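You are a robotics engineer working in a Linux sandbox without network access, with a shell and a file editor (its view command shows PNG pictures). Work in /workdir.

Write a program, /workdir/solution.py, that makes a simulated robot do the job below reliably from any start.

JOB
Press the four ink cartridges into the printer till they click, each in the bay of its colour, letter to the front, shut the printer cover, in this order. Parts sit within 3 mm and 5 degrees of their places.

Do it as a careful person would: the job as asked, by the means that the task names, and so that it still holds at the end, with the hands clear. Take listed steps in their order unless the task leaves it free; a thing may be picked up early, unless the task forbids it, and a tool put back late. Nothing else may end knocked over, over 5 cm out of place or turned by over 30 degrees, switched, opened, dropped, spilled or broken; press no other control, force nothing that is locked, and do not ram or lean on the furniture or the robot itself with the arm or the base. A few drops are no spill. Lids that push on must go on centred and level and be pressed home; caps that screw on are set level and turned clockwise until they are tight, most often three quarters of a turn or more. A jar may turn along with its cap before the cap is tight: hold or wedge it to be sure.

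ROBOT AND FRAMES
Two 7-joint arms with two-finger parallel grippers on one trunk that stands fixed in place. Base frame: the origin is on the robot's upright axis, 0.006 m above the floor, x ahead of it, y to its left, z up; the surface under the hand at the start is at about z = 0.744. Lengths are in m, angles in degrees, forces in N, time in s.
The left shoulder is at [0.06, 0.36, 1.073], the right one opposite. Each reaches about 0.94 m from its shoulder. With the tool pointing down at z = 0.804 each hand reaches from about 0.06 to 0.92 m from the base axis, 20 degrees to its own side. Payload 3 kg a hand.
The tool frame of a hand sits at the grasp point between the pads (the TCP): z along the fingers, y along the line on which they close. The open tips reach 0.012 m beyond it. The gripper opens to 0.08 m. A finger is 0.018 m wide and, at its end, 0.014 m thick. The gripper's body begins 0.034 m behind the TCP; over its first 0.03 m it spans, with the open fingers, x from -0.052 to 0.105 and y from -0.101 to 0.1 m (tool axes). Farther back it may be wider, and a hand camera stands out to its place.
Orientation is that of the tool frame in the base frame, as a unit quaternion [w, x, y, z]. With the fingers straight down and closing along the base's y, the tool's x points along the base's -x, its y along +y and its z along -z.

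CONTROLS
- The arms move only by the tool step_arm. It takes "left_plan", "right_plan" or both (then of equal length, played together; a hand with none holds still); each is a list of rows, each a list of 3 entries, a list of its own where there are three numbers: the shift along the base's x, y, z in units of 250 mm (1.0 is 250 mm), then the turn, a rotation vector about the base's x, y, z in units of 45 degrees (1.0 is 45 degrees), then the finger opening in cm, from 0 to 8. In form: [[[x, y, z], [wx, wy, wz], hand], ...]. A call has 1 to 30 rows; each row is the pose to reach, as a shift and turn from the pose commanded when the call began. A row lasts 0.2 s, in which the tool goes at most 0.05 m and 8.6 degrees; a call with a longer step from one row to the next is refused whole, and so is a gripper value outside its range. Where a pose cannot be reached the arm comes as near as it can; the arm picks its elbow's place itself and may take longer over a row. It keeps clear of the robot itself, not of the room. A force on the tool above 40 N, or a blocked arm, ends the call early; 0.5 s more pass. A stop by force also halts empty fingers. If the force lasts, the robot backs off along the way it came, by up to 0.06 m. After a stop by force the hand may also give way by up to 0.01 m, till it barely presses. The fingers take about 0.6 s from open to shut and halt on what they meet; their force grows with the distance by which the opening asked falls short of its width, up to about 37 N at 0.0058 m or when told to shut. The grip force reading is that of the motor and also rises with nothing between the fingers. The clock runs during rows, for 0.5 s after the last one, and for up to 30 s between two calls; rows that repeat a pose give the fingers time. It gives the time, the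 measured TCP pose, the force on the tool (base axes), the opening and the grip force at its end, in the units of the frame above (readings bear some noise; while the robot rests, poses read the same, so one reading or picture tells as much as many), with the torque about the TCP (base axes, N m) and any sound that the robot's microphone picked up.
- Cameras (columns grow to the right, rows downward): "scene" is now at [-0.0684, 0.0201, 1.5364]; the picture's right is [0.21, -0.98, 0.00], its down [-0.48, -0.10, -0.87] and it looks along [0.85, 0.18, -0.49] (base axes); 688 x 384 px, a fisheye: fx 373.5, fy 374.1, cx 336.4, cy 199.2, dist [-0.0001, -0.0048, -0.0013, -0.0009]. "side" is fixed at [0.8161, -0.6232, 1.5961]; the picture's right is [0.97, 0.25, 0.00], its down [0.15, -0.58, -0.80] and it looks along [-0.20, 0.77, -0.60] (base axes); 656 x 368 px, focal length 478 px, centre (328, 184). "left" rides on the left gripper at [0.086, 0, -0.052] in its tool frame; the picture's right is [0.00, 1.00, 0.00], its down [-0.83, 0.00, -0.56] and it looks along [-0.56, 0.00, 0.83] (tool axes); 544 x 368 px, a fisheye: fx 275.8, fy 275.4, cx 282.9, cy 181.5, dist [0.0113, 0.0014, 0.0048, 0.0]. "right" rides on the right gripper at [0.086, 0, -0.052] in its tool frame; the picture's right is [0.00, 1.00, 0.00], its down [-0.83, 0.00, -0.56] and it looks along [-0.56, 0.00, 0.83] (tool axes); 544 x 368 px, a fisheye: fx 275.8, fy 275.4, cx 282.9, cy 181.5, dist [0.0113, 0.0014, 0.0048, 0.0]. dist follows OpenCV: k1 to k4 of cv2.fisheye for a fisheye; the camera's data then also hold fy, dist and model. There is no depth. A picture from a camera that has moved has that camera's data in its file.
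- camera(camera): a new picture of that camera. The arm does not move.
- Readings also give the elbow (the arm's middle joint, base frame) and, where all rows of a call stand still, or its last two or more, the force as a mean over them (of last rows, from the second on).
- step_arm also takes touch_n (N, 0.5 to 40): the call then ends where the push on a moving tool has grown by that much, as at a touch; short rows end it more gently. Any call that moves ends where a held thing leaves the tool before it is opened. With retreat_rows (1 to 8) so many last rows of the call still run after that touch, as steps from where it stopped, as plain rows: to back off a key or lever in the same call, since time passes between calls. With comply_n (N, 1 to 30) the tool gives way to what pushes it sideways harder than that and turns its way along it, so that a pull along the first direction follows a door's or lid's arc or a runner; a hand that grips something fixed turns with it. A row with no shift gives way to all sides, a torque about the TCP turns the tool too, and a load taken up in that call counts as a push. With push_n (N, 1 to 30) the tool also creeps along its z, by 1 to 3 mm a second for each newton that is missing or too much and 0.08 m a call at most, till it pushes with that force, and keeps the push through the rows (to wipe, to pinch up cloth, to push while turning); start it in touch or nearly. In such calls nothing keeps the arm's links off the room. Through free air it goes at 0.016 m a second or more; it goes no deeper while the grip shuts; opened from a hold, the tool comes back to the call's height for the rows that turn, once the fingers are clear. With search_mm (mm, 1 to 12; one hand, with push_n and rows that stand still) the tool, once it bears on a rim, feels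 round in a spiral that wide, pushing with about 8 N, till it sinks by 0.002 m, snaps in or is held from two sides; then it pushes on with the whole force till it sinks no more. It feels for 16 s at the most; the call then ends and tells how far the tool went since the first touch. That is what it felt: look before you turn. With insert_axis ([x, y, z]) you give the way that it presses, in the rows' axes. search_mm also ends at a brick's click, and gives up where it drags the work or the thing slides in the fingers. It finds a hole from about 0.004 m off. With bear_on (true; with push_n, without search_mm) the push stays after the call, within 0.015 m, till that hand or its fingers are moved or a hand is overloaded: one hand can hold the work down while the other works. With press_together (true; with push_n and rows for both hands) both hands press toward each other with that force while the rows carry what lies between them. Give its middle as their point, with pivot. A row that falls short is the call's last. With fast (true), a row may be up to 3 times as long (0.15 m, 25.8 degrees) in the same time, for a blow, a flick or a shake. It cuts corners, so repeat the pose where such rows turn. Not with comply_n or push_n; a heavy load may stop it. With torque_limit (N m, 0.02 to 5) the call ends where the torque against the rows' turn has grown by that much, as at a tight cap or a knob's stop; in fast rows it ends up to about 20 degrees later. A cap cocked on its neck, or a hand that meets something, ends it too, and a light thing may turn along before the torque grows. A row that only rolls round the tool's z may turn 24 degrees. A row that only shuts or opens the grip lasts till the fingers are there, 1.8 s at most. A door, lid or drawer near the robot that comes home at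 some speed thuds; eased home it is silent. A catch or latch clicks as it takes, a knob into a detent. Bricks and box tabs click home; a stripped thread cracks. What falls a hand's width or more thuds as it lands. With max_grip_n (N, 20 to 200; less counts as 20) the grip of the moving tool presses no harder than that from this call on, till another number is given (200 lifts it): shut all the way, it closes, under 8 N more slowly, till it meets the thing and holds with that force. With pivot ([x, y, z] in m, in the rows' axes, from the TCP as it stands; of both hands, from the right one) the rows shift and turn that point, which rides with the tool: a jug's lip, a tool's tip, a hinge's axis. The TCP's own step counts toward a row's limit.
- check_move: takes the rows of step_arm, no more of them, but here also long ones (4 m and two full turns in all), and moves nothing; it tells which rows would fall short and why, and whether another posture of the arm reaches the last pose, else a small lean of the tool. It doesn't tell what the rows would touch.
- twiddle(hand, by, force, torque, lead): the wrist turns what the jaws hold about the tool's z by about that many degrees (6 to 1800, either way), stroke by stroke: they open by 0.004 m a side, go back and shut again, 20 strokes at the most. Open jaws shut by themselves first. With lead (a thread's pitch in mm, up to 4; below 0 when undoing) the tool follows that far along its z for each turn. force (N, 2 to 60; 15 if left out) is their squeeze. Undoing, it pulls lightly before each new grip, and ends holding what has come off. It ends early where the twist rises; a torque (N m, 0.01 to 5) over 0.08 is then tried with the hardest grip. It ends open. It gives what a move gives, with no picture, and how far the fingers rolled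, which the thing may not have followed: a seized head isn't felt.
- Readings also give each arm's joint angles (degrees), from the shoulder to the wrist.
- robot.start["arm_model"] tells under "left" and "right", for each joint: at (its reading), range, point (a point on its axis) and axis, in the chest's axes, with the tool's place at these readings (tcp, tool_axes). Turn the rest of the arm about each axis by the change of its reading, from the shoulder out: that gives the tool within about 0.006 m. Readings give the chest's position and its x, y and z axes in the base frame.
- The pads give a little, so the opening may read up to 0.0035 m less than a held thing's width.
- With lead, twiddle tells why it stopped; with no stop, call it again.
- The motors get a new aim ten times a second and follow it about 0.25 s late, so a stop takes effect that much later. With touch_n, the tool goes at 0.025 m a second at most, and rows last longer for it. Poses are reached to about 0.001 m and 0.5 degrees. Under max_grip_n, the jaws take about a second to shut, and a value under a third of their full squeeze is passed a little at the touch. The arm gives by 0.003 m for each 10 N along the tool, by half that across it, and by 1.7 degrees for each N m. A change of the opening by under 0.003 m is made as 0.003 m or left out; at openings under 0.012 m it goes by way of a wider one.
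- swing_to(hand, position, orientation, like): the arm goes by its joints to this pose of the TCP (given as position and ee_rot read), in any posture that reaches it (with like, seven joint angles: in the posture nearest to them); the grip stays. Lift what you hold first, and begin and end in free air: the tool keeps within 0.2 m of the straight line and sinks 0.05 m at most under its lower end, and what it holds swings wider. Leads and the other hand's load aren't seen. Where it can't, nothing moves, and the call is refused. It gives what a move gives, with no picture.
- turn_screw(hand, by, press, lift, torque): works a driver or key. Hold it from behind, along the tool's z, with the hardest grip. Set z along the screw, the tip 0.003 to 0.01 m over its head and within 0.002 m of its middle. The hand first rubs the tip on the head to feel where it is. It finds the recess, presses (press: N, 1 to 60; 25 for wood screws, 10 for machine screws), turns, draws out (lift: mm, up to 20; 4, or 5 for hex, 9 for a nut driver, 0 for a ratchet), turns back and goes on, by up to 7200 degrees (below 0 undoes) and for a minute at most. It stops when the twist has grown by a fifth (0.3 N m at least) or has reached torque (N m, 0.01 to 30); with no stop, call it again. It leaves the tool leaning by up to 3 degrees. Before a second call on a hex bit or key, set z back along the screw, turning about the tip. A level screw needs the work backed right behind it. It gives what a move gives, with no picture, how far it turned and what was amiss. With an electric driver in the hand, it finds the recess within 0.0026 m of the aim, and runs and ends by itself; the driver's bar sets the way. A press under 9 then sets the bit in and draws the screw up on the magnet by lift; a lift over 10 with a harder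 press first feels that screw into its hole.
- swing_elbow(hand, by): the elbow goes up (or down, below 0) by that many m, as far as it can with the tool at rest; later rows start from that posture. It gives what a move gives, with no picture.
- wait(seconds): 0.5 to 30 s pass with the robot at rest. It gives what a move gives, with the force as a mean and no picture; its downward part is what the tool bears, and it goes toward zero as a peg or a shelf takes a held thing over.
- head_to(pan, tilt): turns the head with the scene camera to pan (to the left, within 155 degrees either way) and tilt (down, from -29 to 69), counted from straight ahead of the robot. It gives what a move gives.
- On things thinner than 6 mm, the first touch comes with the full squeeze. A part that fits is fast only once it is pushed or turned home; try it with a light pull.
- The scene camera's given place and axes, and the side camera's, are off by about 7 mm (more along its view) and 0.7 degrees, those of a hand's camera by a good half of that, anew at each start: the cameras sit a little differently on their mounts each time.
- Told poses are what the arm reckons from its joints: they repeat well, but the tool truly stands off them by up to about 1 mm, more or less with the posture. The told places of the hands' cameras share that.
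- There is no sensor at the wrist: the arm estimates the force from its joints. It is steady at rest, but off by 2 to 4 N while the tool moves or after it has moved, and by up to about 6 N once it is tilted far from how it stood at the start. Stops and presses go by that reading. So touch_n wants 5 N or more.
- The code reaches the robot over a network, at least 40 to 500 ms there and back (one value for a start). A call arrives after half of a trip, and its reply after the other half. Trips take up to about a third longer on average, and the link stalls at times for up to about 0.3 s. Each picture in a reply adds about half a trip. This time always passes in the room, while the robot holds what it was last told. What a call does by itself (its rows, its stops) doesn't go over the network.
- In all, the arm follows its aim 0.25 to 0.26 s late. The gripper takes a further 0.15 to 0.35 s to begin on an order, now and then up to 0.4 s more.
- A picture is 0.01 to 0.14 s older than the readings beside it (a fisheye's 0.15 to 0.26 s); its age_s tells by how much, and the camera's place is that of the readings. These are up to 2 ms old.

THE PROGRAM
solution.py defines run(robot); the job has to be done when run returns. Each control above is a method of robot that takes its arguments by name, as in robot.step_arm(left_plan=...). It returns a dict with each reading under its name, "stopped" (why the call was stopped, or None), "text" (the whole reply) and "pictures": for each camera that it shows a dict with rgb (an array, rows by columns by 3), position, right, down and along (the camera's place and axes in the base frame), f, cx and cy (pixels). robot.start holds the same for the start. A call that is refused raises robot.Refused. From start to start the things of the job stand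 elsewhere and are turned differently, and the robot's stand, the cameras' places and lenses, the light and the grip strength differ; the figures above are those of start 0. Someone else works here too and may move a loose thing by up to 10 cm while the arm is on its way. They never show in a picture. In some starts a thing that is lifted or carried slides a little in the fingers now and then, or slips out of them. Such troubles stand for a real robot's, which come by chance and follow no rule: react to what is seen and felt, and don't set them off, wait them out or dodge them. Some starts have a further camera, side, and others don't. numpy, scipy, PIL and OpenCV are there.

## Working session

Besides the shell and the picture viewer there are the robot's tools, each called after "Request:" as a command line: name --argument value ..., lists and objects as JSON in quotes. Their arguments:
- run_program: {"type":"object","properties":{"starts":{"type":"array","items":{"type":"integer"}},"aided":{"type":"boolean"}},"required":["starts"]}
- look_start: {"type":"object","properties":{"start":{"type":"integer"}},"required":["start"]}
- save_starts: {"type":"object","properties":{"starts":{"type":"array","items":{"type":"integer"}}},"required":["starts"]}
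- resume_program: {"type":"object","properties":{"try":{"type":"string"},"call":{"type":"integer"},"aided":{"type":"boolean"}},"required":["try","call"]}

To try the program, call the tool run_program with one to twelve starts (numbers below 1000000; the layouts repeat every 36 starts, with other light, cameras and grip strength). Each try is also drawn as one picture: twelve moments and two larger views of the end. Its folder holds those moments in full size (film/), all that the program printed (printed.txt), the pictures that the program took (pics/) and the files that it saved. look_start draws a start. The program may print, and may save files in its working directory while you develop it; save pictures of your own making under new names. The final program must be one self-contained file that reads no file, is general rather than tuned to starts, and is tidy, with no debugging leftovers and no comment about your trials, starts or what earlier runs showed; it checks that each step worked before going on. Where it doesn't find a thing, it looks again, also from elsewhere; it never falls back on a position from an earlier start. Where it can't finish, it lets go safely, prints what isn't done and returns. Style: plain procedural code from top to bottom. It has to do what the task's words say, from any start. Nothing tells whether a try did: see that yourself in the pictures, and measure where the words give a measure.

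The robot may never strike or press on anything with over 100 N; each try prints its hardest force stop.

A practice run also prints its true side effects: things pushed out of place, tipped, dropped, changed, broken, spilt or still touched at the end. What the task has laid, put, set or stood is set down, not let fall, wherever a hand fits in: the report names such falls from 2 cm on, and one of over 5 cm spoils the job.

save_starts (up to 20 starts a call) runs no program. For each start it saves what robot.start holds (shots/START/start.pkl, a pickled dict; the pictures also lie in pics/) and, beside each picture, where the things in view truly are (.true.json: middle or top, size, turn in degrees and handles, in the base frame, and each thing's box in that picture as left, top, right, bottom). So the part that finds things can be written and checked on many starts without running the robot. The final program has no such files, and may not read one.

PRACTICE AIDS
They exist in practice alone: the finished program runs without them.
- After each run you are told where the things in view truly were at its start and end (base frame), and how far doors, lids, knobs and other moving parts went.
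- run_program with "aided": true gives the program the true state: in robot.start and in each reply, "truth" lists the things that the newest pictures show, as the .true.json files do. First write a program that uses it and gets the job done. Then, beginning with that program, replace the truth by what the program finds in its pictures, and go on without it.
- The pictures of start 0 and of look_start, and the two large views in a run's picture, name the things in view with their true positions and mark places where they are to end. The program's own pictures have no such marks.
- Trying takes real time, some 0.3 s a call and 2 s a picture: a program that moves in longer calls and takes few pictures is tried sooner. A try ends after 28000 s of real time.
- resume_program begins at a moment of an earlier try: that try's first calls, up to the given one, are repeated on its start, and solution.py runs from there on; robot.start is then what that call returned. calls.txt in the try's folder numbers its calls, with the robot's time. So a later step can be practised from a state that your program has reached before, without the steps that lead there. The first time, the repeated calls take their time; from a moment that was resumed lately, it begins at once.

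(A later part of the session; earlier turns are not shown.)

```bash
cd /workdir && cat src/g_plan.py src/h_carry.py src/j_cover.py src/w_run.py src/y_debug.py
```

```text
# ---------------------------------------------------------------- choosing grips

def desk_height(job):
    return job["printer"][0][2] - HINGE_HEIGHT


def bay_pose(job, colour, depth):
    """The pose of a cartridge whose foot is this deep in its bay."""
    return compose(job["printer"], (CARRIAGE + [0, BAY_Y[colour], HALF[2] - depth], np.eye(3)))


def fits_bay(hand, held):
    """Whether the right hand has the cartridge by the top of its wide faces, letter toward the camera."""
    return (hand == "right" and np.all(np.abs(turn_vector(held[1] @ DOWN)) < [4, 15, 4])
            and np.all(np.abs(place(held, HALF[2] * Z) + 0.001 * Z) < [0.012, 0.003, 0.0065]))


def opening_for(held):
    return round(min(0.08, 2.4 * np.abs(held[1][1]) @ HALF + 0.006), 3)


def grips(job, pose, twists, tilts):
    """Ways to take a resting cartridge from above: the tool pose, the quarter turn to give it, and a cost.

    The hand may lean about the line on which it shuts. Twisting or tilting that line sets the pads askew.
    """
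    found = []
    level = np.argsort(np.abs(pose[1][2]))[:2]
    top = pose[0][2] + half_height(pose[1])
    for closing, lengthwise in (level, level[::-1]):
        for sign, lean, twist, tilt in grid((1, -1), range(-54, 55, 6), twists, tilts):
            across = turn(Z, twist) @ unit(sign * pose[1][:, closing] * [1, 1, 0])
            axes = turn(across, lean) @ np.stack([np.cross(Z, across), across, -Z], 1) @ turn(X, tilt)
            lowest = desk_height(job) + np.abs(axes[2]) @ [0.009, HALF[closing] + 0.023, TIP] + 0.002
            cost = abs(lean) / 150 + abs(twist) / 20 + abs(tilt) / 7
            for height in {max(lowest, top - 0.004), max(lowest, top - 0.014)}:
                found.append(((np.r_[pose[0][:2], height], axes), 0, cost + 20 * (height - top)))
            roll = -90 * np.sign(lean)
            if abs(lean) > 20 and not twist and moves_left(turn(across, roll) @ pose[1]) < moves_left(pose[1]):
                end = pose[0] + (HALF[lengthwise] - 0.013) * np.sign(lean) * np.cross(across, Z)
                found.append(((np.r_[end[:2], max(lowest, top - 0.014)], axes), roll, cost))
    return found


def clutter_cost(job, tool, opening):
    """A measure of how much of the hand may be among other things on the desk."""
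    points = hand_points(opening)
    points = place(tool, points[points[:, 2] < -0.035])
    points = points[points[:, 2] < desk_height(job) + 0.08]
    below = points * [1, 1, 0] + desk_height(job) * Z
    cost = 0.02 * (cluttered(job["shots"], points) & cluttered(job["shots"], below)).sum() if len(points) else 0
    tips = place(tool, grid((-0.009, 0.009), (-opening / 2 - 0.014, opening / 2 + 0.014), [TIP]))
    return cost + 0.1 * (cluttered(job["shots"], tips) & (tips[:, 2] < desk_height(job) + 0.025)).sum()


def free_spot(job, colour):
    """A bare place on the desk in front of the printer, which both hands reach well."""
    spots = place(job["printer"], grid(np.arange(-0.4, -0.27, 0.02), np.arange(-0.1, 0.45, 0.02), [-HINGE_HEIGHT]))
    patch = grid(*[np.arange(-0.06, 0.061, 0.02)] * 2, [0.01])
    costs = np.linalg.norm(spots[:, :2] - [0.45, 0], axis=1)
    costs += cluttered(job["shots"], (spots[:, None] + patch).reshape(-1, 3)).reshape(len(spots), -1).mean(1) * 3
    others = [pose[0] for other, pose in job["cartridges"].items() if other != colour]
    for position in others + list(place(job["printer"], grid([-0.16], np.arange(-0.18, 0.19, 0.04), [0]))):
        costs += np.maximum(0, 0.17 - np.linalg.norm((spots - position)[:, :2], axis=1))
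    return spots[costs.argmin()]


def resting_place(job, hand, colour, start, held, roll):
    """A pose on the free desk in which the hand, now at start, can leave the cartridge after a roll, or None."""
    level = squared(start[1] @ turn(Y, roll) @ held[1], Z)
    middle = free_spot(job, colour) + half_height(level) * Z
    poses = [(middle, spun) for spun in turned(level, Z, range(0, 360, 15))]
    tools = [compose(shifted(pose, 0.004 * Z), invert(held)) for pose in poses]
    opening, boxes = opening_for(held), obstacles(job, colour)
    good, angles = can_take(job, hand, tools, hand_points(opening), boxes)
    to_face_robot = Z if moves_left(level) == 2 else -X
    robot = unit(np.array([-1, -0.6 * np.sign(middle[1]), 0]))
    costs = {k: clutter_cost(job, tools[k], opening) + angle_between(poses[k][1] @ to_face_robot, robot) / 150
             + awkwardness(angles[k]) + abs(angles[k, 4]) / 150 + abs(angles[k, 6] + 45) / 400 for k in np.flatnonzero(good)}
    for k in sorted(costs, key=costs.get)[:8]:
        if route(job, hand, start, shifted(tools[k], 0.016 * Z), hand_points(opening), boxes):
            return poses[k]
    return None


def moves_left(axes):
    """How often a cartridge must still be picked up when it rests like this on the free desk."""
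    return 2 - round(axes[2, 2])


def usable_grips(job, colour, candidates):
    """Those grips that a hand reaches and has room for, as (hand, tool pose, quarter turn), the best first."""
    pose, options = job["cartridges"][colour], []
    per_move = 4 if np.linalg.norm(pose[0] - free_spot(job, colour)) < 0.06 else 1.2
    roomy, tight = obstacles(job, colour), obstacles(job, colour, 0)
    tools = [candidate[0] for candidate in candidates]
    for hand in SIDE:
        angles, _, reached = arm_postures(job, hand, tools)
        reached &= arm_postures(job, hand, [shifted(tool, HOVER * Z) for tool in tools])[2]
        for (tool, roll, cost), joints in itertools.compress(zip(candidates, angles), reached):
            held = compose(invert(tool), pose)
            points = place(tool, hand_points(opening_for(held)))
            if not is_clear(tight, points) or not is_clear(roomy, points + HOVER * Z):
                continue
            for position, axes in job["failed grips"]:
                if np.linalg.norm(tool[0] - position) < 0.02 and abs(tool[1][:, 1] @ axes[:, 1]) > 0.98:
                    cost += 1.5 + 2 * np.allclose(tool[1], axes, atol=0.25)
            if not fits_bay(hand, held):
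                cost += per_move * moves_left(turn(tool[1][:, 1], roll) @ pose[1])
            cost += clutter_cost(job, tool, opening_for(held)) + 1.5 * (not is_clear(roomy, points))
            cost += awkwardness(joints) + 0.05 * (hand != "right")
            options.append((cost, (hand, tool, roll)))
    return [grip for _, grip in sorted(options, key=lambda option: option[0])]


def choose_grip(job, colour):
    """The hand, the tool pose and the quarter turn that bring the cartridge nearest to its bay."""
    pose = job["cartridges"][colour]
    for twists, tilts in (([0], [0]), (range(-30, 46, 15), range(-14, 15, 7))):
        for hand, tool, roll in usable_grips(job, colour, grips(job, pose, twists, tilts))[:30]:
            held, over = compose(invert(tool), pose), shifted(tool, HOVER * Z)
            if (route(job, hand, job["aim"][hand], over, hand_points(0.08), obstacles(job))
                    and (fits_bay(hand, held) or resting_place(job, hand, colour, over, held, roll))):
                LOG("grip", colour, hand, roll, fits_bay(hand, held), local(job["printer"], pose[0]) * 1000, "up", pose[1][2], "closing", held[1][1], "tool up", tool[1][2])
                return hand, tool, roll
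    raise Trouble(f"no hand can take the {colour} cartridge where it is")


# ---------------------------------------------------------------- moving cartridges

def look_down_at(job, hand, colour):
    """Measure a resting cartridge from the hand that hovers over it. Returns how far off it was."""
    before, shot = job["cartridges"][colour], photograph(job, hand)
    same, reverse = (refine_resting([shot], colour, (before[0], axes), 0.016) for axes in turned(before[1], Z, (0, 180)))
    pose, merit = reverse if reverse[1] > same[1] + 0.12 else same
    LOG("hover", colour, (pose[0] - before[0]) * 1000, turn_vector(pose[1] @ before[1].T), round(merit, 2))
    if merit < 0.34:
        job["ruled out"][colour].append(before[0])
        raise Trouble(f"the {colour} cartridge is no longer where it was seen")
    job["cartridges"][colour] = np.r_[pose[0][:2], before[0][2]], squared(pose[1], Z)
    return np.linalg.norm(place(pose, np.diag(HALF)) - place(before, np.diag(HALF)), axis=1).max()


def look_in_hand(job, hand, colour):
    """Measure how the cartridge sits between the fingers. Returns whether it was made out."""
    held = find_held(photograph(job, hand), colour, job["held"])
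    job["held"] = held or job["held"]
    return held is not None


def let_go(job, hand):
    opening, job["held"] = max(opening_for(job["held"]), min(0.08, grip_width(job, hand) + 0.008)), None
    set_fingers(job, hand, opening)
    lift(job, hand, 0.045)


def pick_up(job, colour):
    """Take a cartridge and lift it. Returns the hand and the quarter turn that it is to give the cartridge."""
    for _ in range(3):
        hand, tool, roll = choose_grip(job, colour)
        held = compose(invert(tool), job["cartridges"][colour])
        job["opening"][hand] = 0.08
        job["failed grips"].append(tool)
        travel(job, hand, shifted(tool, HOVER * Z))
        job["failed grips"].pop()
        if look_down_at(job, hand, colour) < 0.007:
            break
    else:
        raise Trouble(f"the {colour} cartridge does not stay where it is seen")
    tool = compose(job["cartridges"][colour], invert(held))
    move(job, hand, shifted(tool, HOVER * Z))
    set_fingers(job, hand, opening_for(held))
    left = lower(job, hand, tool)
    if left < 0.005:
        set_fingers(job, hand, 0)
    LOG("shut", round(left * 1000, 1), grip_width(job, hand), job["reading"][hand + "_grip_force"], job["reading"][hand + "_force"])
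    excess = grip_width(job, hand) - 2 * HALF[np.abs(held[1][1]).argmax()]
    if not -0.003 < excess < 0.007:
        job["failed grips"].append(tool)
        set_fingers(job, hand, opening_for(held))
        raise Trouble(f"the fingers did not get hold of the {colour} cartridge")
    job["held"] = (held[0] * [1, 0, 1], squared(held[1], Y)) if excess < 0.0015 else held
    del job["cartridges"][colour]
    if lift(job, hand, HOVER + 0.005):
        raise Trouble(f"the hand was stopped while lifting the {colour} cartridge")
    return hand, roll


def set_down(job, hand, colour, roll):
    """Leave the held cartridge on the free desk, where it can be taken in a better grip."""
    for _ in range(3):
        planned = job["held"]
        pose = resting_place(job, hand, colour, job["aim"][hand], planned, roll)
        if pose is None:
            raise Trouble(f"there is no place to set the {colour} cartridge down")
        travel(job, hand, compose(shifted(pose, 0.02 * Z), invert(planned)))
        seen, roll = look_in_hand(job, hand, colour), 0
        if np.linalg.norm(turn_vector(job["held"][1] @ planned[1].T)) < 8:
            break
    else:
        seen, job["held"] = False, planned
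    left = lower(job, hand, compose(shifted(pose, -(0.002 if seen else 0.015) * Z), invert(job["held"])), 0.015)
    LOG("set", round(left * 1000, 1), job["reading"][hand + "_force"])
    let_go(job, hand)
    if not seen:
        raise Trouble(f"the {colour} cartridge was not made out in the hand")
    job["cartridges"][colour] = pose


def off_bay(job, colour):
    """For the held cartridge's foot: its depth in the bay and its distance from the bay's axis; and its slant."""
    pose = compose(invert(bay_pose(job, colour, 0)), compose(tool_pose(job, "right"), job["held"]))
    foot = place(pose, -HALF[2] * Z)
    return -HALF[2] - foot[2], np.linalg.norm(foot[:2]), np.linalg.norm(turn_vector(pose[1]))


def put_in_bay(job, colour):
    """Set the held cartridge into the mouth of its bay. Returns False, still holding it, if it needs another grip."""
    travel(job, "right", compose(bay_pose(job, colour, -0.05), invert(job["held"])))
    job["heard"] = ""
    lowest = place(job["printer"], CARRIAGE)[2] + SEATED + TIP + 0.001
    for _ in range(8):
        if not look_in_hand(job, "right", colour):
            break
        depth, aside, slant = off_bay(job, colour)
        LOG("off bay", round(depth * 1000, 1), round(aside * 1000, 1), round(slant, 1))
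        if depth > 0.004 and aside < 0.007 and slant < 7:
            let_go(job, "right")
            return True
        if not fits_bay("right", job["held"]):
            break
        over = compose(bay_pose(job, colour, -0.004), invert(job["held"]))
        if depth > -0.002:
            lift(job, "right", depth + 0.014)
        move(job, "right", (np.r_[over[0][:2], job["aim"]["right"][0][2]], over[1]))
        if -0.007 < depth < -0.002:
            lower(job, "right", (np.r_[over[0][:2], lowest], over[1]), 0.012)
            if off_bay(job, colour)[0] < 0.003:
                follow(job, "right", [job["aim"]["right"]] * 3, push_n=6, search_mm=3, insert_axis=[0, 0, -1])
                LOG("searched", off_bay(job, colour))
        elif lower(job, "right", over) > 0.012:
            lift(job, "right", 0.03)
            raise Trouble(f"something is in the way over the {colour} bay")
    lift(job, "right", 0.06)
    return False


def press(job, tool):
    """Press down with the right hand, ever more firmly, on what is home at this tool pose. Returns whether it is."""
    start = job["aim"]["right"]
    for beyond in (0.004, 0.008, 0.012, 0.016):
        stopped = move(job, "right", shifted(tool, -beyond * Z), 0.012, touch_n=34)
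        height = tool_pose(job, "right")[0][2] - tool[0][2]
        clicked = "snap" in job["heard"] or "click" in job["heard"]
        LOG("press", job["heard"], round(height * 1000, 1), job["reading"]["right_force"])
        if clicked or stopped:
            break
    move(job, "right", start)
    return -0.003 < height < (0.004 if clicked else 0.001)


def latch(job, colour):
    """Press a cartridge that stands in its bay until it clicks."""
    tool = compose(job["printer"], (CARRIAGE + [0, BAY_Y[colour], SEATED + TIP], DOWN))
    set_fingers(job, "right", 0)
    move(job, "right", shifted(tool, 0.025 * Z))
    if not press(job, tool):
        raise Trouble(f"the {colour} cartridge did not click into its bay")
    job["seated"].append(colour)


# ---------------------------------------------------------------- the cover

def cover_angle(job):
    """How far the cover stands open, from the white notice on its inner face, or None if that is not to be seen."""
    notice = rectangle([-0.084, 0, -0.002], [0.036, 0.102, 0], -Z, BRIGHT)
    angles = np.arange(50, 135, 0.5)
    job["opening"]["right"] = 0.08
    for x, lean in ((-0.08, 8), (-0.24, 25)):
        travel(job, "right", compose(job["printer"], ([x, CARRIAGE[1], 0.21], turn(Y, -lean) @ DOWN)))
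        shot = photograph(job, "right")
        scores = [agreement([shot], notice, job["printer"][0][None], cover_pose(job, angle)[1], 0.005)[0] for angle in angles]
        LOG("cover", angles[np.argmax(scores)], round(max(scores)), len(notice))
        if max(scores) > 0.25 * len(notice):
            return angles[np.argmax(scores)]
    return None


def pulling(job, angle, lean):
    """Row poses in which the farther of the open fingers hooks behind the cover's top edge and brings it down."""
    first = turn(Y, angle) @ (-COVER_LENGTH * X) + 0.014 * X + turn(Y, -lean) @ (-0.022 * Z)
    begin = np.degrees(np.arctan2(first[2], -first[0]))
    rows = []
    for now in np.linspace(begin, 8, 45):
        radius = np.interp(now, [begin - 40, begin], [0.13, np.linalg.norm(first)])
        axes = turn(Y, -lean * np.interp(now, [30, begin], [0, 1])) @ turn(Z, 90) @ DOWN
        hook = turn(Y, now) @ (-radius * X) - 0.085 * Y
        rows.append(compose(job["printer"], (hook - axes @ [0, -0.04, TIP], axes)))
    return rows


def shut_cover(job):
    """Pull the cover down and press it until it clicks."""
    angle = cover_angle(job) or 75
    job["cover"] = [angle]
    for lean in range(0, 37, 6):
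        rows = pulling(job, angle, lean)
        if arm_postures(job, "right", [shifted(rows[0], 0.07 * Z), *rows])[2].all():
            break
    else:
        raise Trouble("the cover is out of reach")
    travel(job, "right", shifted(rows[0], 0.07 * Z))
    if lower(job, "right", rows[0]) > 0.008:
        raise Trouble("the finger did not get behind the cover")
    job["heard"], job["cover"] = "", range(0, 131, 10)
    if follow(job, "right", rows):
        raise Trouble("the cover did not come down")
    LOG("pulled", lean, job["heard"], job["reading"]["right_force"])
    lift(job, "right", 0.03)
    tool = compose(job["printer"], ([-0.145, 0, TIP], turn(Z, 90) @ DOWN))
    job["opening"]["right"] = 0
    move(job, "right", shifted(tool, 0.045 * Z))
    if not press(job, tool):
        raise Trouble("the cover did not click shut")
    job["cover"] = []


# ---------------------------------------------------------------- the job

def load_cartridge(job, colour):
    """Bring a cartridge into its bay, setting it down on the way as often as it needs a better grip."""
    job["colour"] = colour
    for _ in range(5):
        hand, roll = pick_up(job, colour)
        if fits_bay(hand, job["held"]) and put_in_bay(job, colour):
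            latch(job, colour)
            return
        set_down(job, hand, colour, roll)
    raise Trouble(f"the {colour} cartridge could not be brought into a good grip")


def load_cartridges(job):
    """Load all that are still out: those that gave no trouble first, standing before lying, outer before inner."""
    job["cartridges"] = {}
    look_for(job, [colour for colour in BAY_Y if colour not in job["seated"]])
    ranks = {colour: (job["setbacks"].count(colour) // 2, moves_left(pose[1]), -local(job["printer"], pose[0])[1])
             for colour, pose in job["cartridges"].items()}
    for colour in sorted(ranks, key=ranks.get):
        load_cartridge(job, colour)
    for colour in BAY_Y:
        if colour not in job["seated"]:
            job["colour"], job["ruled out"][colour] = colour, []
            raise Trouble(f"the {colour} cartridge was not found")


def free_hand(job):
    """After a setback: raise the hand that is out, and set down what it still holds."""
    if job["out"]:
        lift(job, job["out"], np.clip(DESK + 0.21 - job["aim"][job["out"]][0][2], 0, 0.06))
    if job["held"]:
        set_down(job, job["out"], job["colour"], 0)


def run(robot):
    job = new_job(robot)
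    while job["cover"] and len(job["setbacks"]) < 20:
        try:
            free_hand(job)
            if not job["printer"]:
                find_printer(job)
            load_cartridges(job)
            shut_cover(job)
        except (Trouble, robot.Refused) as trouble:
            LOG("TROUBLE", trouble)
            job["setbacks"].append(job["colour"])
    try:
        free_hand(job)
        park(job, job["out"] or "right")
    except (Trouble, robot.Refused) as trouble:
        print(trouble)
    for colour in BAY_Y:
        if colour not in job["seated"]:
            print(f"Not done: the {colour} cartridge is not in its bay.")
    print("Not done: the cover is not shut." if job["cover"] else "Done.")


# ---------------------------------------------------------------- development only
import re, pickle, inspect, time
np.set_printoptions(precision=1, suppress=True, linewidth=200)
_count = [0]
_last = {}
_photograph, _note = photograph, note
def LOG(*a):
    with open('log.txt', 'a') as f: print(round(_last.get('clock', 0)), f'#{_count[0] - 1}', *a, file=f)
def note(job, reply):
    _last['clock'] = reply['clock']
    if reply['stopped'] or reply.get('heard'): LOG('  !', reply['stopped'], reply.get('heard'))
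    if 'short' in reply['text'] or 'reach' in reply['text']: LOG('  TEXT', re.findall('[^\\n]*(?:short|reach)[^\\n]*', reply['text'])[0].replace('\n', ' '))
    for h in SIDE:
        q = np.array(reply[h + '_joint angles'])
        if (abs(q[2]) > 55 or abs(q[4]) > 75) and np.abs(q - _last.get(h, 0)).max() > 15: LOG('  POSTURE', h, q.round()); _last[h] = q
    _note(job, reply)
def photograph(job, hand):
    shot = _photograph(job, hand)
    who = inspect.stack()[1].function
    pickle.dump({'pic': shot['lens'], 'pose': shot['tool'], 'w': shot['width'], 'hand': hand,
                 'job': {k: v for k, v in job.items() if k not in ('robot', 'shots', 'reading')}},
                open(f'{_count[0]:02d}_{who}.pkl', 'wb'))
    _count[0] += 1
    return shot
```

```bash
cd /workdir && cat tr.sh lg.sh build.sh sub.py; cat dev.py; cat vw.py; cat sim1.py
```

```text
#!/bin/bash
# tr.sh run : troubles of all starts of a run
for d in /workdir/runs/$1_start*; do s=${d##*start}; echo "== $s picks $(grep -c ' shut ' $d/log.txt)"; /workdir/lg.sh $1 $s | grep "TROUBLE\|searched\|TEXT\|POSTURE\|force on" | sed 's/TROUBLE the //; s/ cartridge//; s/ out of the fingers//; s/np.float64//g' | cut -c1-${2:-110}; done
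#!/bin/bash
# lg.sh run start [from-clock] [to-clock]
awk -v a=${3:-0} -v b=${4:-99999} '$1>=a && $1<=b' /workdir/runs/$1_start$2/log.txt | sed -E 's/stopped in row ([0-9]+) \((left|right) hand\): /row\1 /; s/the force on the tool changed by as much as was asked; the commanded pose now lies on the row.s line, as far along as the tool got/TOUCH/; s/; the commanded pose is now the measured one//; s/ +/ /g' | grep -v '! row[0-9]* TOUCH' | cut -c1-170
#!/bin/bash
# ./build.sh            final program;  ./build.sh y_debug z_x   with development parts
cd /workdir; cat src/[a-w]_*.py > solution.py; for f in "$@"; do cat src/$f.py >> solution.py; done; python -m pyflakes solution.py 2>/dev/null; python -c "import solution"; wc -l solution.py
def sub(f,a,b):
    f='/workdir/src/'+f+'.py'; s=open(f).read(); assert s.count(a)==1,(f,a,s.count(a)); open(f,'w').write(s.replace(a,b))
def cut(f,a,b,new):
    f='/workdir/src/'+f+'.py'; s=open(f).read(); i=s.index(a); j=s.index(b,i) if b else len(s); open(f,'w').write(s[:i]+new+s[j:])
import pickle,glob,os,sys,time,json,re
for _f in sorted(glob.glob('/workdir/src/[a-w]_*.py')): exec(compile(open(_f).read(),_f,'exec'))
np.set_printoptions(precision=2,suppress=True,linewidth=200)
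def truth(s):
    T={}
    for f in glob.glob(f'/workdir/shots/{s}/pics/*.true.json'):
        for t in json.load(open(f))['things']: T[(t['name'],tuple(t['centre']))]=t
    T=list(T.values()); cov=[t for t in T if t['name']=='printer cover'][0]
    piv=np.array(cov['pivot']); ax=cov['axis']; yaw=np.degrees(np.arctan2(-ax[0],ax[1]))
    return dict(P=(piv,turn(Z,yaw)),piv=piv,yaw=yaw,desk=piv[2]-0.139,open=cov['now'],carts=[t for t in T if t['name']=='ink cartridge'])
def load(job,f):
    r=pickle.load(open(f,'rb')); s=develop(job,r['hand'],r['pic'],r['pose'],r['w']); s['hand']=r['hand']; return s
def u8(rgb,g=0.7,k=200): return np.clip(k*np.clip(rgb,0,9)**g,0,255).astype(np.uint8).copy()
def ortho(shot,pose,ur,vr,res,u=X,v=Y):
    a=np.arange(ur[0],ur[1]+1e-9,res); b=np.arange(vr[0],vr[1]+1e-9,res)
    return sample(shot['rgb'],project(shot,place(pose,a[None,:,None]*u+b[:,None,None]*v)))
def ticks(img,ur,vr,res,step=10,col=(255,255,0)):
    for a in range(int(np.ceil(ur[0]*1000/step))*step,int(ur[1]*1000)+1,step):
        x=int(round((a/1000-ur[0])/res)); cv2.line(img,(x,0),(x,8),col,1); cv2.putText(img,str(a),(x+2,20),0,0.4,col,1)
    for b in range(int(np.ceil(vr[0]*1000/step))*step,int(vr[1]*1000)+1,step):
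        y=int(round((b/1000-vr[0])/res)); cv2.line(img,(0,y),(8,y),col,1); cv2.putText(img,str(b),(10,y+4),0,0.4,col,1)
    return img
def overlay(shot,items,zoom=3,size=None,label=''):
    im=cv2.resize(u8(shot['rgb']),None,fx=zoom,fy=zoom,interpolation=cv2.INTER_CUBIC); allp=[]
    for pose,edges in items:
        px=(project(shot,place(pose,visible(shot,pose,edges)[:,:3]))+0.5)*zoom-0.5; allp.append(px)
        for p in px: cv2.circle(im,(int(p[0]*16),int(p[1]*16)),16,(255,0,0),-1,cv2.LINE_AA,4)
    if size:
        allp=np.vstack(allp); c=(allp.min(0)+allp.max(0))/2 if len(allp) else np.array([272,184])*zoom
        im=cv2.getRectSubPix(im,size,(float(round(c[0])),float(round(c[1]))))
    cv2.putText(im,label,(3,16),0,0.5,(0,255,0),1); return im
def tile(ims,cols,out='/workdir/v/a.png'):
    ims=list(ims)
    while len(ims)%cols: ims.append(np.zeros_like(ims[0]))
    cv2.imwrite(out,np.vstack([np.hstack(ims[k:k+cols]) for k in range(0,len(ims),cols)])[:,:,::-1])

def fake(s=None):
    job={'mount':{h:(LENS,LENS_AXES) for h in SIDE}}
    if s is not None:
        st=pickle.load(open(f'/workdir/shots/{s}/start.pkl','rb'))
        class R: start=st
        job=new_job(R); t=truth(s); job['printer']=t['P']; job['desk']=t['desk']
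    return job
def loadrun(d,pat):
    out=[]
    for f in sorted(glob.glob(f'{d}/{pat}.pkl')):
        r=pickle.load(open(f,'rb')); job=dict(r['job']); out.append(load(job,f)); out[-1]['job']=job; out[-1]['file']=f
    return out
def surveyshots(d,n=9):
    L=loadrun(d,'*_survey')[:n]; job=L[-1]['job']; job['mount']=dict(job['mount']); calibrate(job,'left',[s for s in L if s['hand']=='left'])
    return job,[desk_view(s) for s in L]

def LOG(*a): pass
def why_route(job,hand,start,goal,points,boxes):
    for height in job["printer"][0][2] + np.array([0.0, 0.04, 0.08, 0.14, 0.22]):
        ends = [shifted(pose, max(0, height - place(pose, points)[:, 2].min()) * Z) for pose in (start, goal)]
        rows=[start]
        for pose in [ends[0], *swinging(job, hand, *ends), goal]: rows += straight(rows[-1], pose, 0.18)
        ang,j,reach=arm_postures(job,hand,rows[1:]); good,_=can_take(job,hand,rows[1:],points,boxes)
        print('   ',''.join('.' if g else ('c' if r else 'r') for g,r in zip(good,reach)), np.abs(np.diff(ang,axis=0)).max(0).round(), ang[np.argmin(good[3:])+3].round())
from dev import *
import dev
ims=[]
for a in sys.argv[2:]:
    s,n=a.split(':'); sh=loadrun(f'runs/{sys.argv[1]}_start{s}',f'{int(n):02d}_*')[0]; job=sh['job']; items=[]
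    if job['held']: items.append((compose(sh['tool'],job['held']),cartridge_edges('cyan')))
    items+=[(p,cartridge_edges(c)) for c,p in job['cartridges'].items()]
    ims.append(overlay(sh,items,1,None,a+' '+sh['file'].split('_',2)[-1][:-4]))
tile(ims,3)
from dev import *
import dev
F={**pickle.load(open('v/founda.pkl','rb')),**pickle.load(open('v/foundb.pkl','rb'))}
COL=['cyan','magenta','black','yellow']
def truecarts(s):
    t=truth(s); tray=[c for c in t['carts'] if c['centre'][2]-t['desk']>0.031]
    tray.sort(key=lambda c:local(t['P'],c['centre'])[1])
    return {COL[k]:nudged((np.array(c['centre']),turn(Z,c['yaw']+90)),np.r_[-.002,0,0,0,0,0]) for k,c in enumerate(tray)}
for s in map(int,sys.argv[1:]):
    t0=time.time()
    if (s,'black') in F:
        j2,shots=surveyshots(f'runs/008_start{s}'); job=fake(s); job['shots']=shots; job['cartridges']={c:F[s,c] for c in INK}; dev.cluttered=cluttered
    else:
        job=fake(s); job['cartridges']=truecarts(s); dev.cluttered=lambda sh,p:np.zeros(len(p),bool)
    job['failed grips']=[]; line=[]
    def follow(job,hand,rows,**o): job['aim'][hand]=rows[-1]
    dev.follow=follow; dev.joint_angles=lambda j,h:arm_postures(j,h,[j["aim"][h]])[0][0]*[1,1,0,1,1,1,1]; dev.grip_width=lambda j,h:0; park(job,'left'); park(job,'right')
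    order=sorted(job['cartridges'],key=lambda c:(moves_left(job['cartridges'][c][1]),-local(job['printer'],job['cartridges'][c][0])[1]))
    for c in order:
        line.append('| '+c[0])
        try:
          for k in range(5):
            hand,tool,roll=choose_grip(job,c); pose=job['cartridges'][c]; held=compose(invert(tool),pose)
            lean=np.degrees(np.arccos(np.clip(-tool[1][2,2],-1,1)))*np.sign(tool[1][2,0])
            cl=clutter_cost(job,tool,opening_for(held))
            line.append(f"{hand[0].upper()}{'xyz'[np.abs(held[1][1]).argmax()]}{lean:+.0f}"+('r' if roll else '')+('d' if held[0][2]<0.018 else '')+('t' if abs(tool[1][2,1])>.05 else '')+(f'({cl:.1f})' if cl>.05 else ''))
            job['opening'][hand]=0.08; travel(job,hand,shifted(tool,HOVER*Z))
            job['aim'][hand]=shifted(tool,HOVER*Z); job['held']=held; del job['cartridges'][c]; job['opening'][hand]=opening_for(held)
            if fits_bay(hand,held):
                travel(job,hand,compose(bay_pose(job,c,-0.05),invert(held))); job['held']=None; break
            new=resting_place(job,hand,c,job['aim'][hand],held,roll)
            travel(job,hand,shifted(compose(new,invert(held)),0.02*Z)); job['held']=None; job['cartridges'][c]=new; job['aim'][hand]=shifted(job['aim'][hand],0.035*Z)
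        except Trouble as e: line.append(f'!!{e}'); job['held']=None; job['cartridges'].pop(c,None)
    print(s,*line,round(time.time()-t0),flush=True)
```

```bash
cd /workdir && ./tr.sh 016 | grep -v POSTURE | cut -c1-140; grep -h "ELBOW\|UNW" runs/016_start*/log.txt | cut -c1-120 | head -30; grep -c POSTURE runs/016_start*/log.txt
```

```text
== 16 picks 8
257 #21 TEXT left hand out of reach, approached as far as the arm can: row 1
268 #22 black was not made out in the hand
359 #28 TEXT right hand out of reach, approached as far as the arm can: row 1
== 18 picks 10
66 #6 yellow slipped
218 #17 TEXT right hand out of reach, approached as far as the arm can: row 1
229 #18 magenta slipped
398 #31 TEXT right hand out of reach, approached as far as the arm can: row 1
== 27 picks 6
264 #20 TEXT right hand out of reach, approached as far as the arm can: row 1
== 34 picks 9
72 #5 TEXT right hand out of reach, approached as far as the arm can: row 1
90 #6 black slipped
162 #10 magenta slipped
486 #36 TEXT right hand out of reach, approached as far as the arm can: row 1
513 #38 yellow slipped
551 #41 TEXT right hand out of reach, approached as far as the arm can: row 1
660 #54 magenta was not found
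742 #66 magenta was not found
821 #78 magenta was not found
853 #81 TEXT right hand out of reach, approached as far as the arm can: row 1
903 #90 magenta was not found
914 #90 TEXT left hand out of reach, approached as far as the arm can: row 1
983 #102 magenta was not found
1015 #105 TEXT right hand out of reach, approached as far as the arm can: row 1
1063 #114 magenta was not found
1094 #117 TEXT right hand out of reach, approached as far as the arm can: row 1
1144 #126 magenta was not found
1176 #129 TEXT right hand out of reach, approached as far as the arm can: row 1
1222 #138 magenta was not found
1254 #141 TEXT right hand out of reach, approached as far as the arm can: row 1
1280 #144 TEXT left hand out of reach, approached as far as the arm can: row 1
1305 #150 magenta was not found
1382 #162 magenta was not found
1415 #165 TEXT right hand out of reach, approached as far as the arm can: row 1
1461 #174 magenta was not found
1493 #177 TEXT right hand out of reach, approached as far as the arm can: row 1
1542 #186 magenta was not found
1552 #186 TEXT left hand out of reach, approached as far as the arm can: row 1
1596 #192 TEXT left hand out of reach, approached as far as the arm can: row 1
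1621 #198 magenta was not found
1652 #201 TEXT right hand out of reach, approached as far as the arm can: row 1
1698 #210 magenta was not found
1728 #213 TEXT right hand out of reach, approached as far as the arm can: row 1
1751 #216 TEXT left hand out of reach, approached as far as the arm can: row 1
1776 #222 magenta was not found
1806 #225 TEXT right hand out of reach, approached as far as the arm can: row 1
1855 #234 magenta was not found
1930 #246 magenta was not found
== 5 picks 10
212 #16 TEXT left hand out of reach, approached as far as the arm can: row 1
282 #21 TEXT right hand out of reach, approached as far as the arm can: row 1
292 #22 fingers did not get hold of the yellow
365 #28 yellow slipped
== 8 picks 8
143 #14 black is no longer where it was seen
232 #20 TEXT right hand out of reach, approached as far as the arm can: row 1
434 #36 TEXT right hand out of reach, approached as far as the arm can: row 1
257 #21 ELBOW [  27.   35.   19.  115.  -11.   44. -155.] [-0.4 -0.3  0.3]
359 #28 ELBOW [  10.   34.   25.  115.  -22.   78. -178.] [-0.2  0.3 -0.2]
218 #17 ELBOW [  6.  20.  35. 131. -20.  34.  89.] [-1.3 -0.2 -1.5]
300 #23 UNWIND [  48.    9.  -65.  100.    8.   77. -109.]
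304 #23 UNWOUND [  -8.    4.   -5.  100.    0.   76. -103.]
398 #31 ELBOW [ 36.  50.  12.  84.  21.  43. -90.] [-0.  -0.9 -2. ]
264 #20 ELBOW [ 18.  24.  19. 132. -17.  26. -97.] [-0.1  0.1 -0.4]
72 #5 ELBOW [  32.   46.    2.   81.   -2.   53. -186.] [-0.1  0.7  0.2]
96 #6 UNWIND [  15.    5.  -29.  100.    3.   76. -104.]
99 #6 UNWOUND [  -2.    4.  -12.  100.    1.   76. -103.]
486 #36 ELBOW [   9.   35.   23.  118.   34.   51. -137.] [0.2 0.1 0.5]
551 #41 ELBOW [-8. 52. -7. 48.  6. 81. -2.] [ 0.2 -0.9  0.7]
853 #81 ELBOW [  1.  54. -27.  49.  22.  82.  -7.] [ 0.1  0.2 -0.3]
868 #84 UNWIND [  17.    4.  -31.  100.    2.   76. -104.]
872 #84 UNWOUND [  -8.    4.   -5.  100.    0.   76. -103.]
914 #90 ELBOW [30. 44.  5. 67. -4. 73.  2.] [ 0.3 -0.5 -0.1]
1015 #105 ELBOW [ -2.  53. -20.  48.  16.  82.  -6.] [0.3 0.  0.3]
1094 #117 ELBOW [ -1.  54. -22.  48.  18.  82.  -6.] [ 0.6 -0.3  0.2]
1110 #120 UNWIND [  12.    5.  -26.  100.    2.   76. -104.]
1114 #120 UNWOUND [  -1.    4.  -12.  100.    1.   76. -104.]
1176 #129 ELBOW [ -3.  54. -19.  47.  15.  83.  -5.] [-0.4  0.3  0.6]
1254 #141 ELBOW [  1.  55. -28.  47.  23.  83.  -8.] [ 0.8 -0.2  0.5]
1270 #144 UNWIND [  19.    5.  -33.  100.    3.   76. -105.]
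1273 #144 UNWOUND [ -10.    4.   -3.  100.    0.   76. -103.]
1280 #144 ELBOW [34. 25. 21. 96. -8. 72.  5.] [ 0.5 -0.   0.7]
1415 #165 ELBOW [ -2.  53. -20.  49.  16.  82.  -5.] [-0.1  0.2 -0.1]
1493 #177 ELBOW [ -0.  54. -24.  48.  20.  82.  -7.] [-0.4 -0.2  0.4]
1508 #180 UNWIND [  14.    5.  -28.  100.    2.   76. -105.]
1512 #180 UNWOUND [  -2.    4.  -11.  100.    1.   76. -104.]
1552 #186 ELBOW [ 20.  46.  21.  67. -15.  74.   7.] [-0.4 -0.4  0.9]
runs/016_start16/log.txt:0
runs/016_start18/log.txt:1
runs/016_start27/log.txt:0
runs/016_start34/log.txt:0
runs/016_start5/log.txt:1
runs/016_start8/log.txt:1
```

```bash
cd /workdir && ./lg.sh 016 34 0 260 | cut -c1-190; ls runs/016_start34 | head -20
```

```text
36 #5 found yellow ([-171.0, 398.0, -130.0], 0.73) ([-171.0, 398.0, -130.0], 0.72)
36 #5 found magenta ([-102.0, 283.0, -107.0], 0.67) ([-102.0, 283.0, -107.0], 0.67)
36 #5 found cyan ([-85.0, 252.0, -107.0], 0.62) ([-85.0, 252.0, -107.0], 0.62)
36 #5 found black ([-119.0, 315.0, -107.0], 0.69) ([-119.0, 315.0, -107.0], 0.68)
36 #5 grip black right 0 True [-118.8 315.4 -106.7] up [-0. 0. 1.] closing [ 0. 1. -0.] tool up [ 0. 0. -1.]
72 #5 TEXT right hand out of reach, approached as far as the arm can: row 1
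72 #5 ELBOW [ 32. 46. 2. 81. -2. 53. -186.] [-0.1 0.7 0.2]
73 #6 hover black [ 0.5 -1.7 -0.3] [ 0. -0. -0.5] 0.61
82 #6 shut 0.3 0.0152 34.0 [1.3, 0.5, -0.5]
88 #6 ! row17 the held thing left the tool thud
90 #6 TROUBLE the black cartridge slipped out of the fingers
96 #6 UNWIND [ 15. 5. -29. 100. 3. 76. -104.]
99 #6 UNWOUND [ -2. 4. -12. 100. 1. 76. -103.]
114 #9 found yellow ([-171.0, 398.0, -130.0], 0.69) ([-171.0, 398.0, -130.0], 0.68)
114 #9 found magenta ([-102.0, 283.0, -107.0], 0.83) ([-102.0, 283.0, -107.0], 0.83)
114 #9 found cyan ([-85.0, 252.0, -108.0], 0.63) ([-85.0, 252.0, -108.0], 0.63)
114 #9 found black ([-227.0, 193.0, -111.0], 0.86) ([-227.0, 193.0, -112.0], 0.61)
114 #9 grip magenta right 0 True [-102.1 283.4 -107.2] up [-0. -0. 1.] closing [-0. 1. 0.] tool up [ 0.2 0. -1. ]
148 #10 hover magenta [ 1.1 -1.6 0.1] [-0. 0. -1.] 0.89
157 #10 shut 0.3 0.0156 34.5 [0.1, 1.0, 0.3]
160 #10 ! row4 the held thing left the tool thud
162 #10 TROUBLE the magenta cartridge slipped out of the fingers
182 #13 found yellow ([-172.0, 398.0, -130.0], 0.71) ([-172.0, 398.0, -130.0], 0.71)
182 #13 found magenta ([-107.0, 307.0, -131.0], 0.26) ([-101.0, 308.0, -131.0], 0.19)
182 #13 found cyan ([-79.0, 242.0, -108.0], 0.37) ([-79.0, 243.0, -107.0], 0.37)
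182 #13 found black ([-227.0, 193.0, -111.0], 0.88) ([-227.0, 193.0, -111.0], 0.87)
00_find_printer.pkl
01_find_printer.pkl
02_find_printer.pkl
03_survey.pkl
04_survey.pkl
05_survey.pkl
06_look_down_at.pkl
07_survey.pkl
08_survey.pkl
09_survey.pkl
100_survey.pkl
101_survey.pkl
102_survey.pkl
103_survey.pkl
104_survey.pkl
105_survey.pkl
106_survey.pkl
107_survey.pkl
108_survey.pkl
109_survey.pkl
```

```bash
cd /workdir && python vw.py 016 34:9 34:10 34:11 34:12 34:13 34:43
```

```text
(no output)
```

View /workdir/v/a.png

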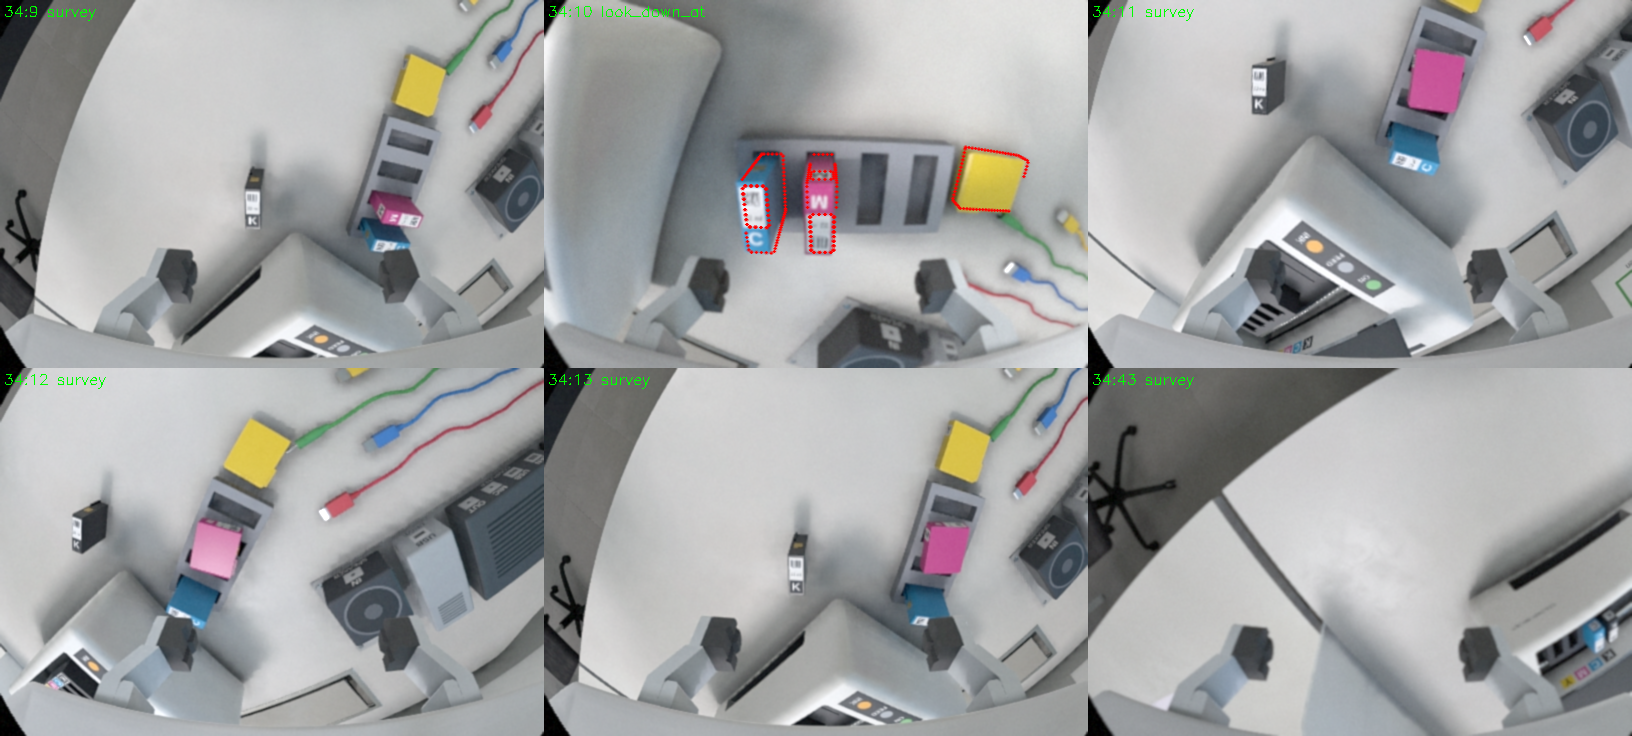

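```bash
cd /workdir && cat t19.py; cat t25.py | head -30; ls runs | tr '\n' ' '; du -sh runs
```

```text
from dev import *
import dev
F={**pickle.load(open('v/founda.pkl','rb')),**pickle.load(open('v/foundb.pkl','rb'))}
for s in map(int,sys.argv[1:]):
    job,job['shots']=surveyshots(f'runs/008_start{s}'); job['cartridges']={}; job['ruled out']={c:[] for c in INK}; line=[]
    for c in reversed(INK):
        find_cartridge(job,c); fo=job['dev']
        ok=lambda p:np.linalg.norm(p[0]-F[s,c][0])<0.004 and abs(p[1][:,2]@F[s,c][1][:,2])>0.9
        bad=max([(m,k) for k,(p,m) in enumerate(fo) if not ok(p)]+[(0,0)]); p=fo[bad[1]][0]
        line.append('%s %.2f/%.2f'%(c[0],max([m for p,m in fo if ok(p)]+[0]),bad[0])+('ly' if abs(p[1][2,1])>.7 else '')+('n' if np.linalg.norm(p[0]-F[s,c][0])<0.03 else '')); job['cartridges'][c]=F[s,c]
    print(s,*line)
from dev import *
import dev
ref=loadrun('runs/015_start18','05_*')[0]
def cover(s,targets,height):
    job=fake(s); job['cartridges']={}; n=0
    spots=grid(np.arange(0.2,-0.48,-0.03),np.arange(0.75,-0.38,-0.03),[-0.139]); miss=[]
    for x,y in targets:
        hand='left' if y>0.1 else 'right'; pose=viewpoint(job,hand,place(job['printer'],[x,y,-HINGE_HEIGHT]),height)
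        if not pose: miss.append((x,y)); continue
        sh=desk_view(dict(ref,tool=pose,camera=compose(pose,(LENS,LENS_AXES))))
        n=n+np.all([in_picture(sh,place(job['printer'],spots+d)) for d in grid((-.025,.025),(-.025,.025),(0,.04))],0)
    n=np.minimum(n,9).astype(str); n[(spots[:,0]>-.16)&(spots[:,0]<.1)&(abs(spots[:,1])<.18)]='#'; n[n=='0']='.'
    return [''.join(r) for r in n.reshape(23,-1)]+[str(miss)[:38].ljust(38)]
T=eval(sys.argv[1]); h=float(sys.argv[2])
for r in zip(*[cover(s,T,h) for s in (18,5,10)]): print(*r,sep='   ')
003_start0 005_start0 006_start0 007_start0 007_start1 007_start10 007_start11 007_start2 007_start3 007_start4 007_start5 007_start6 007_start7 007_start8 007_start9 008_start10 008_start13 008_start14 008_start16 008_start18 008_start21 008_start22 008_start27 008_start34 008_start5 008_start7 008_start9 009_start1 009_start20 010_start0 010_start10 010_start14 010_start16 010_start21 010_start34 010_start5 010_start7 011_start10 012_start7 013_start0 013_start10 013_start5 013_start7 014_start0 014_start10 014_start14 014_start21 014_start5 014_start7 015_start13 015_start14 015_start16 015_start18 015_start22 015_start34 015_start5 015_start9 016_start16 016_start18 016_start27 016_start34 016_start5 016_start8 2.0G	runs
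```

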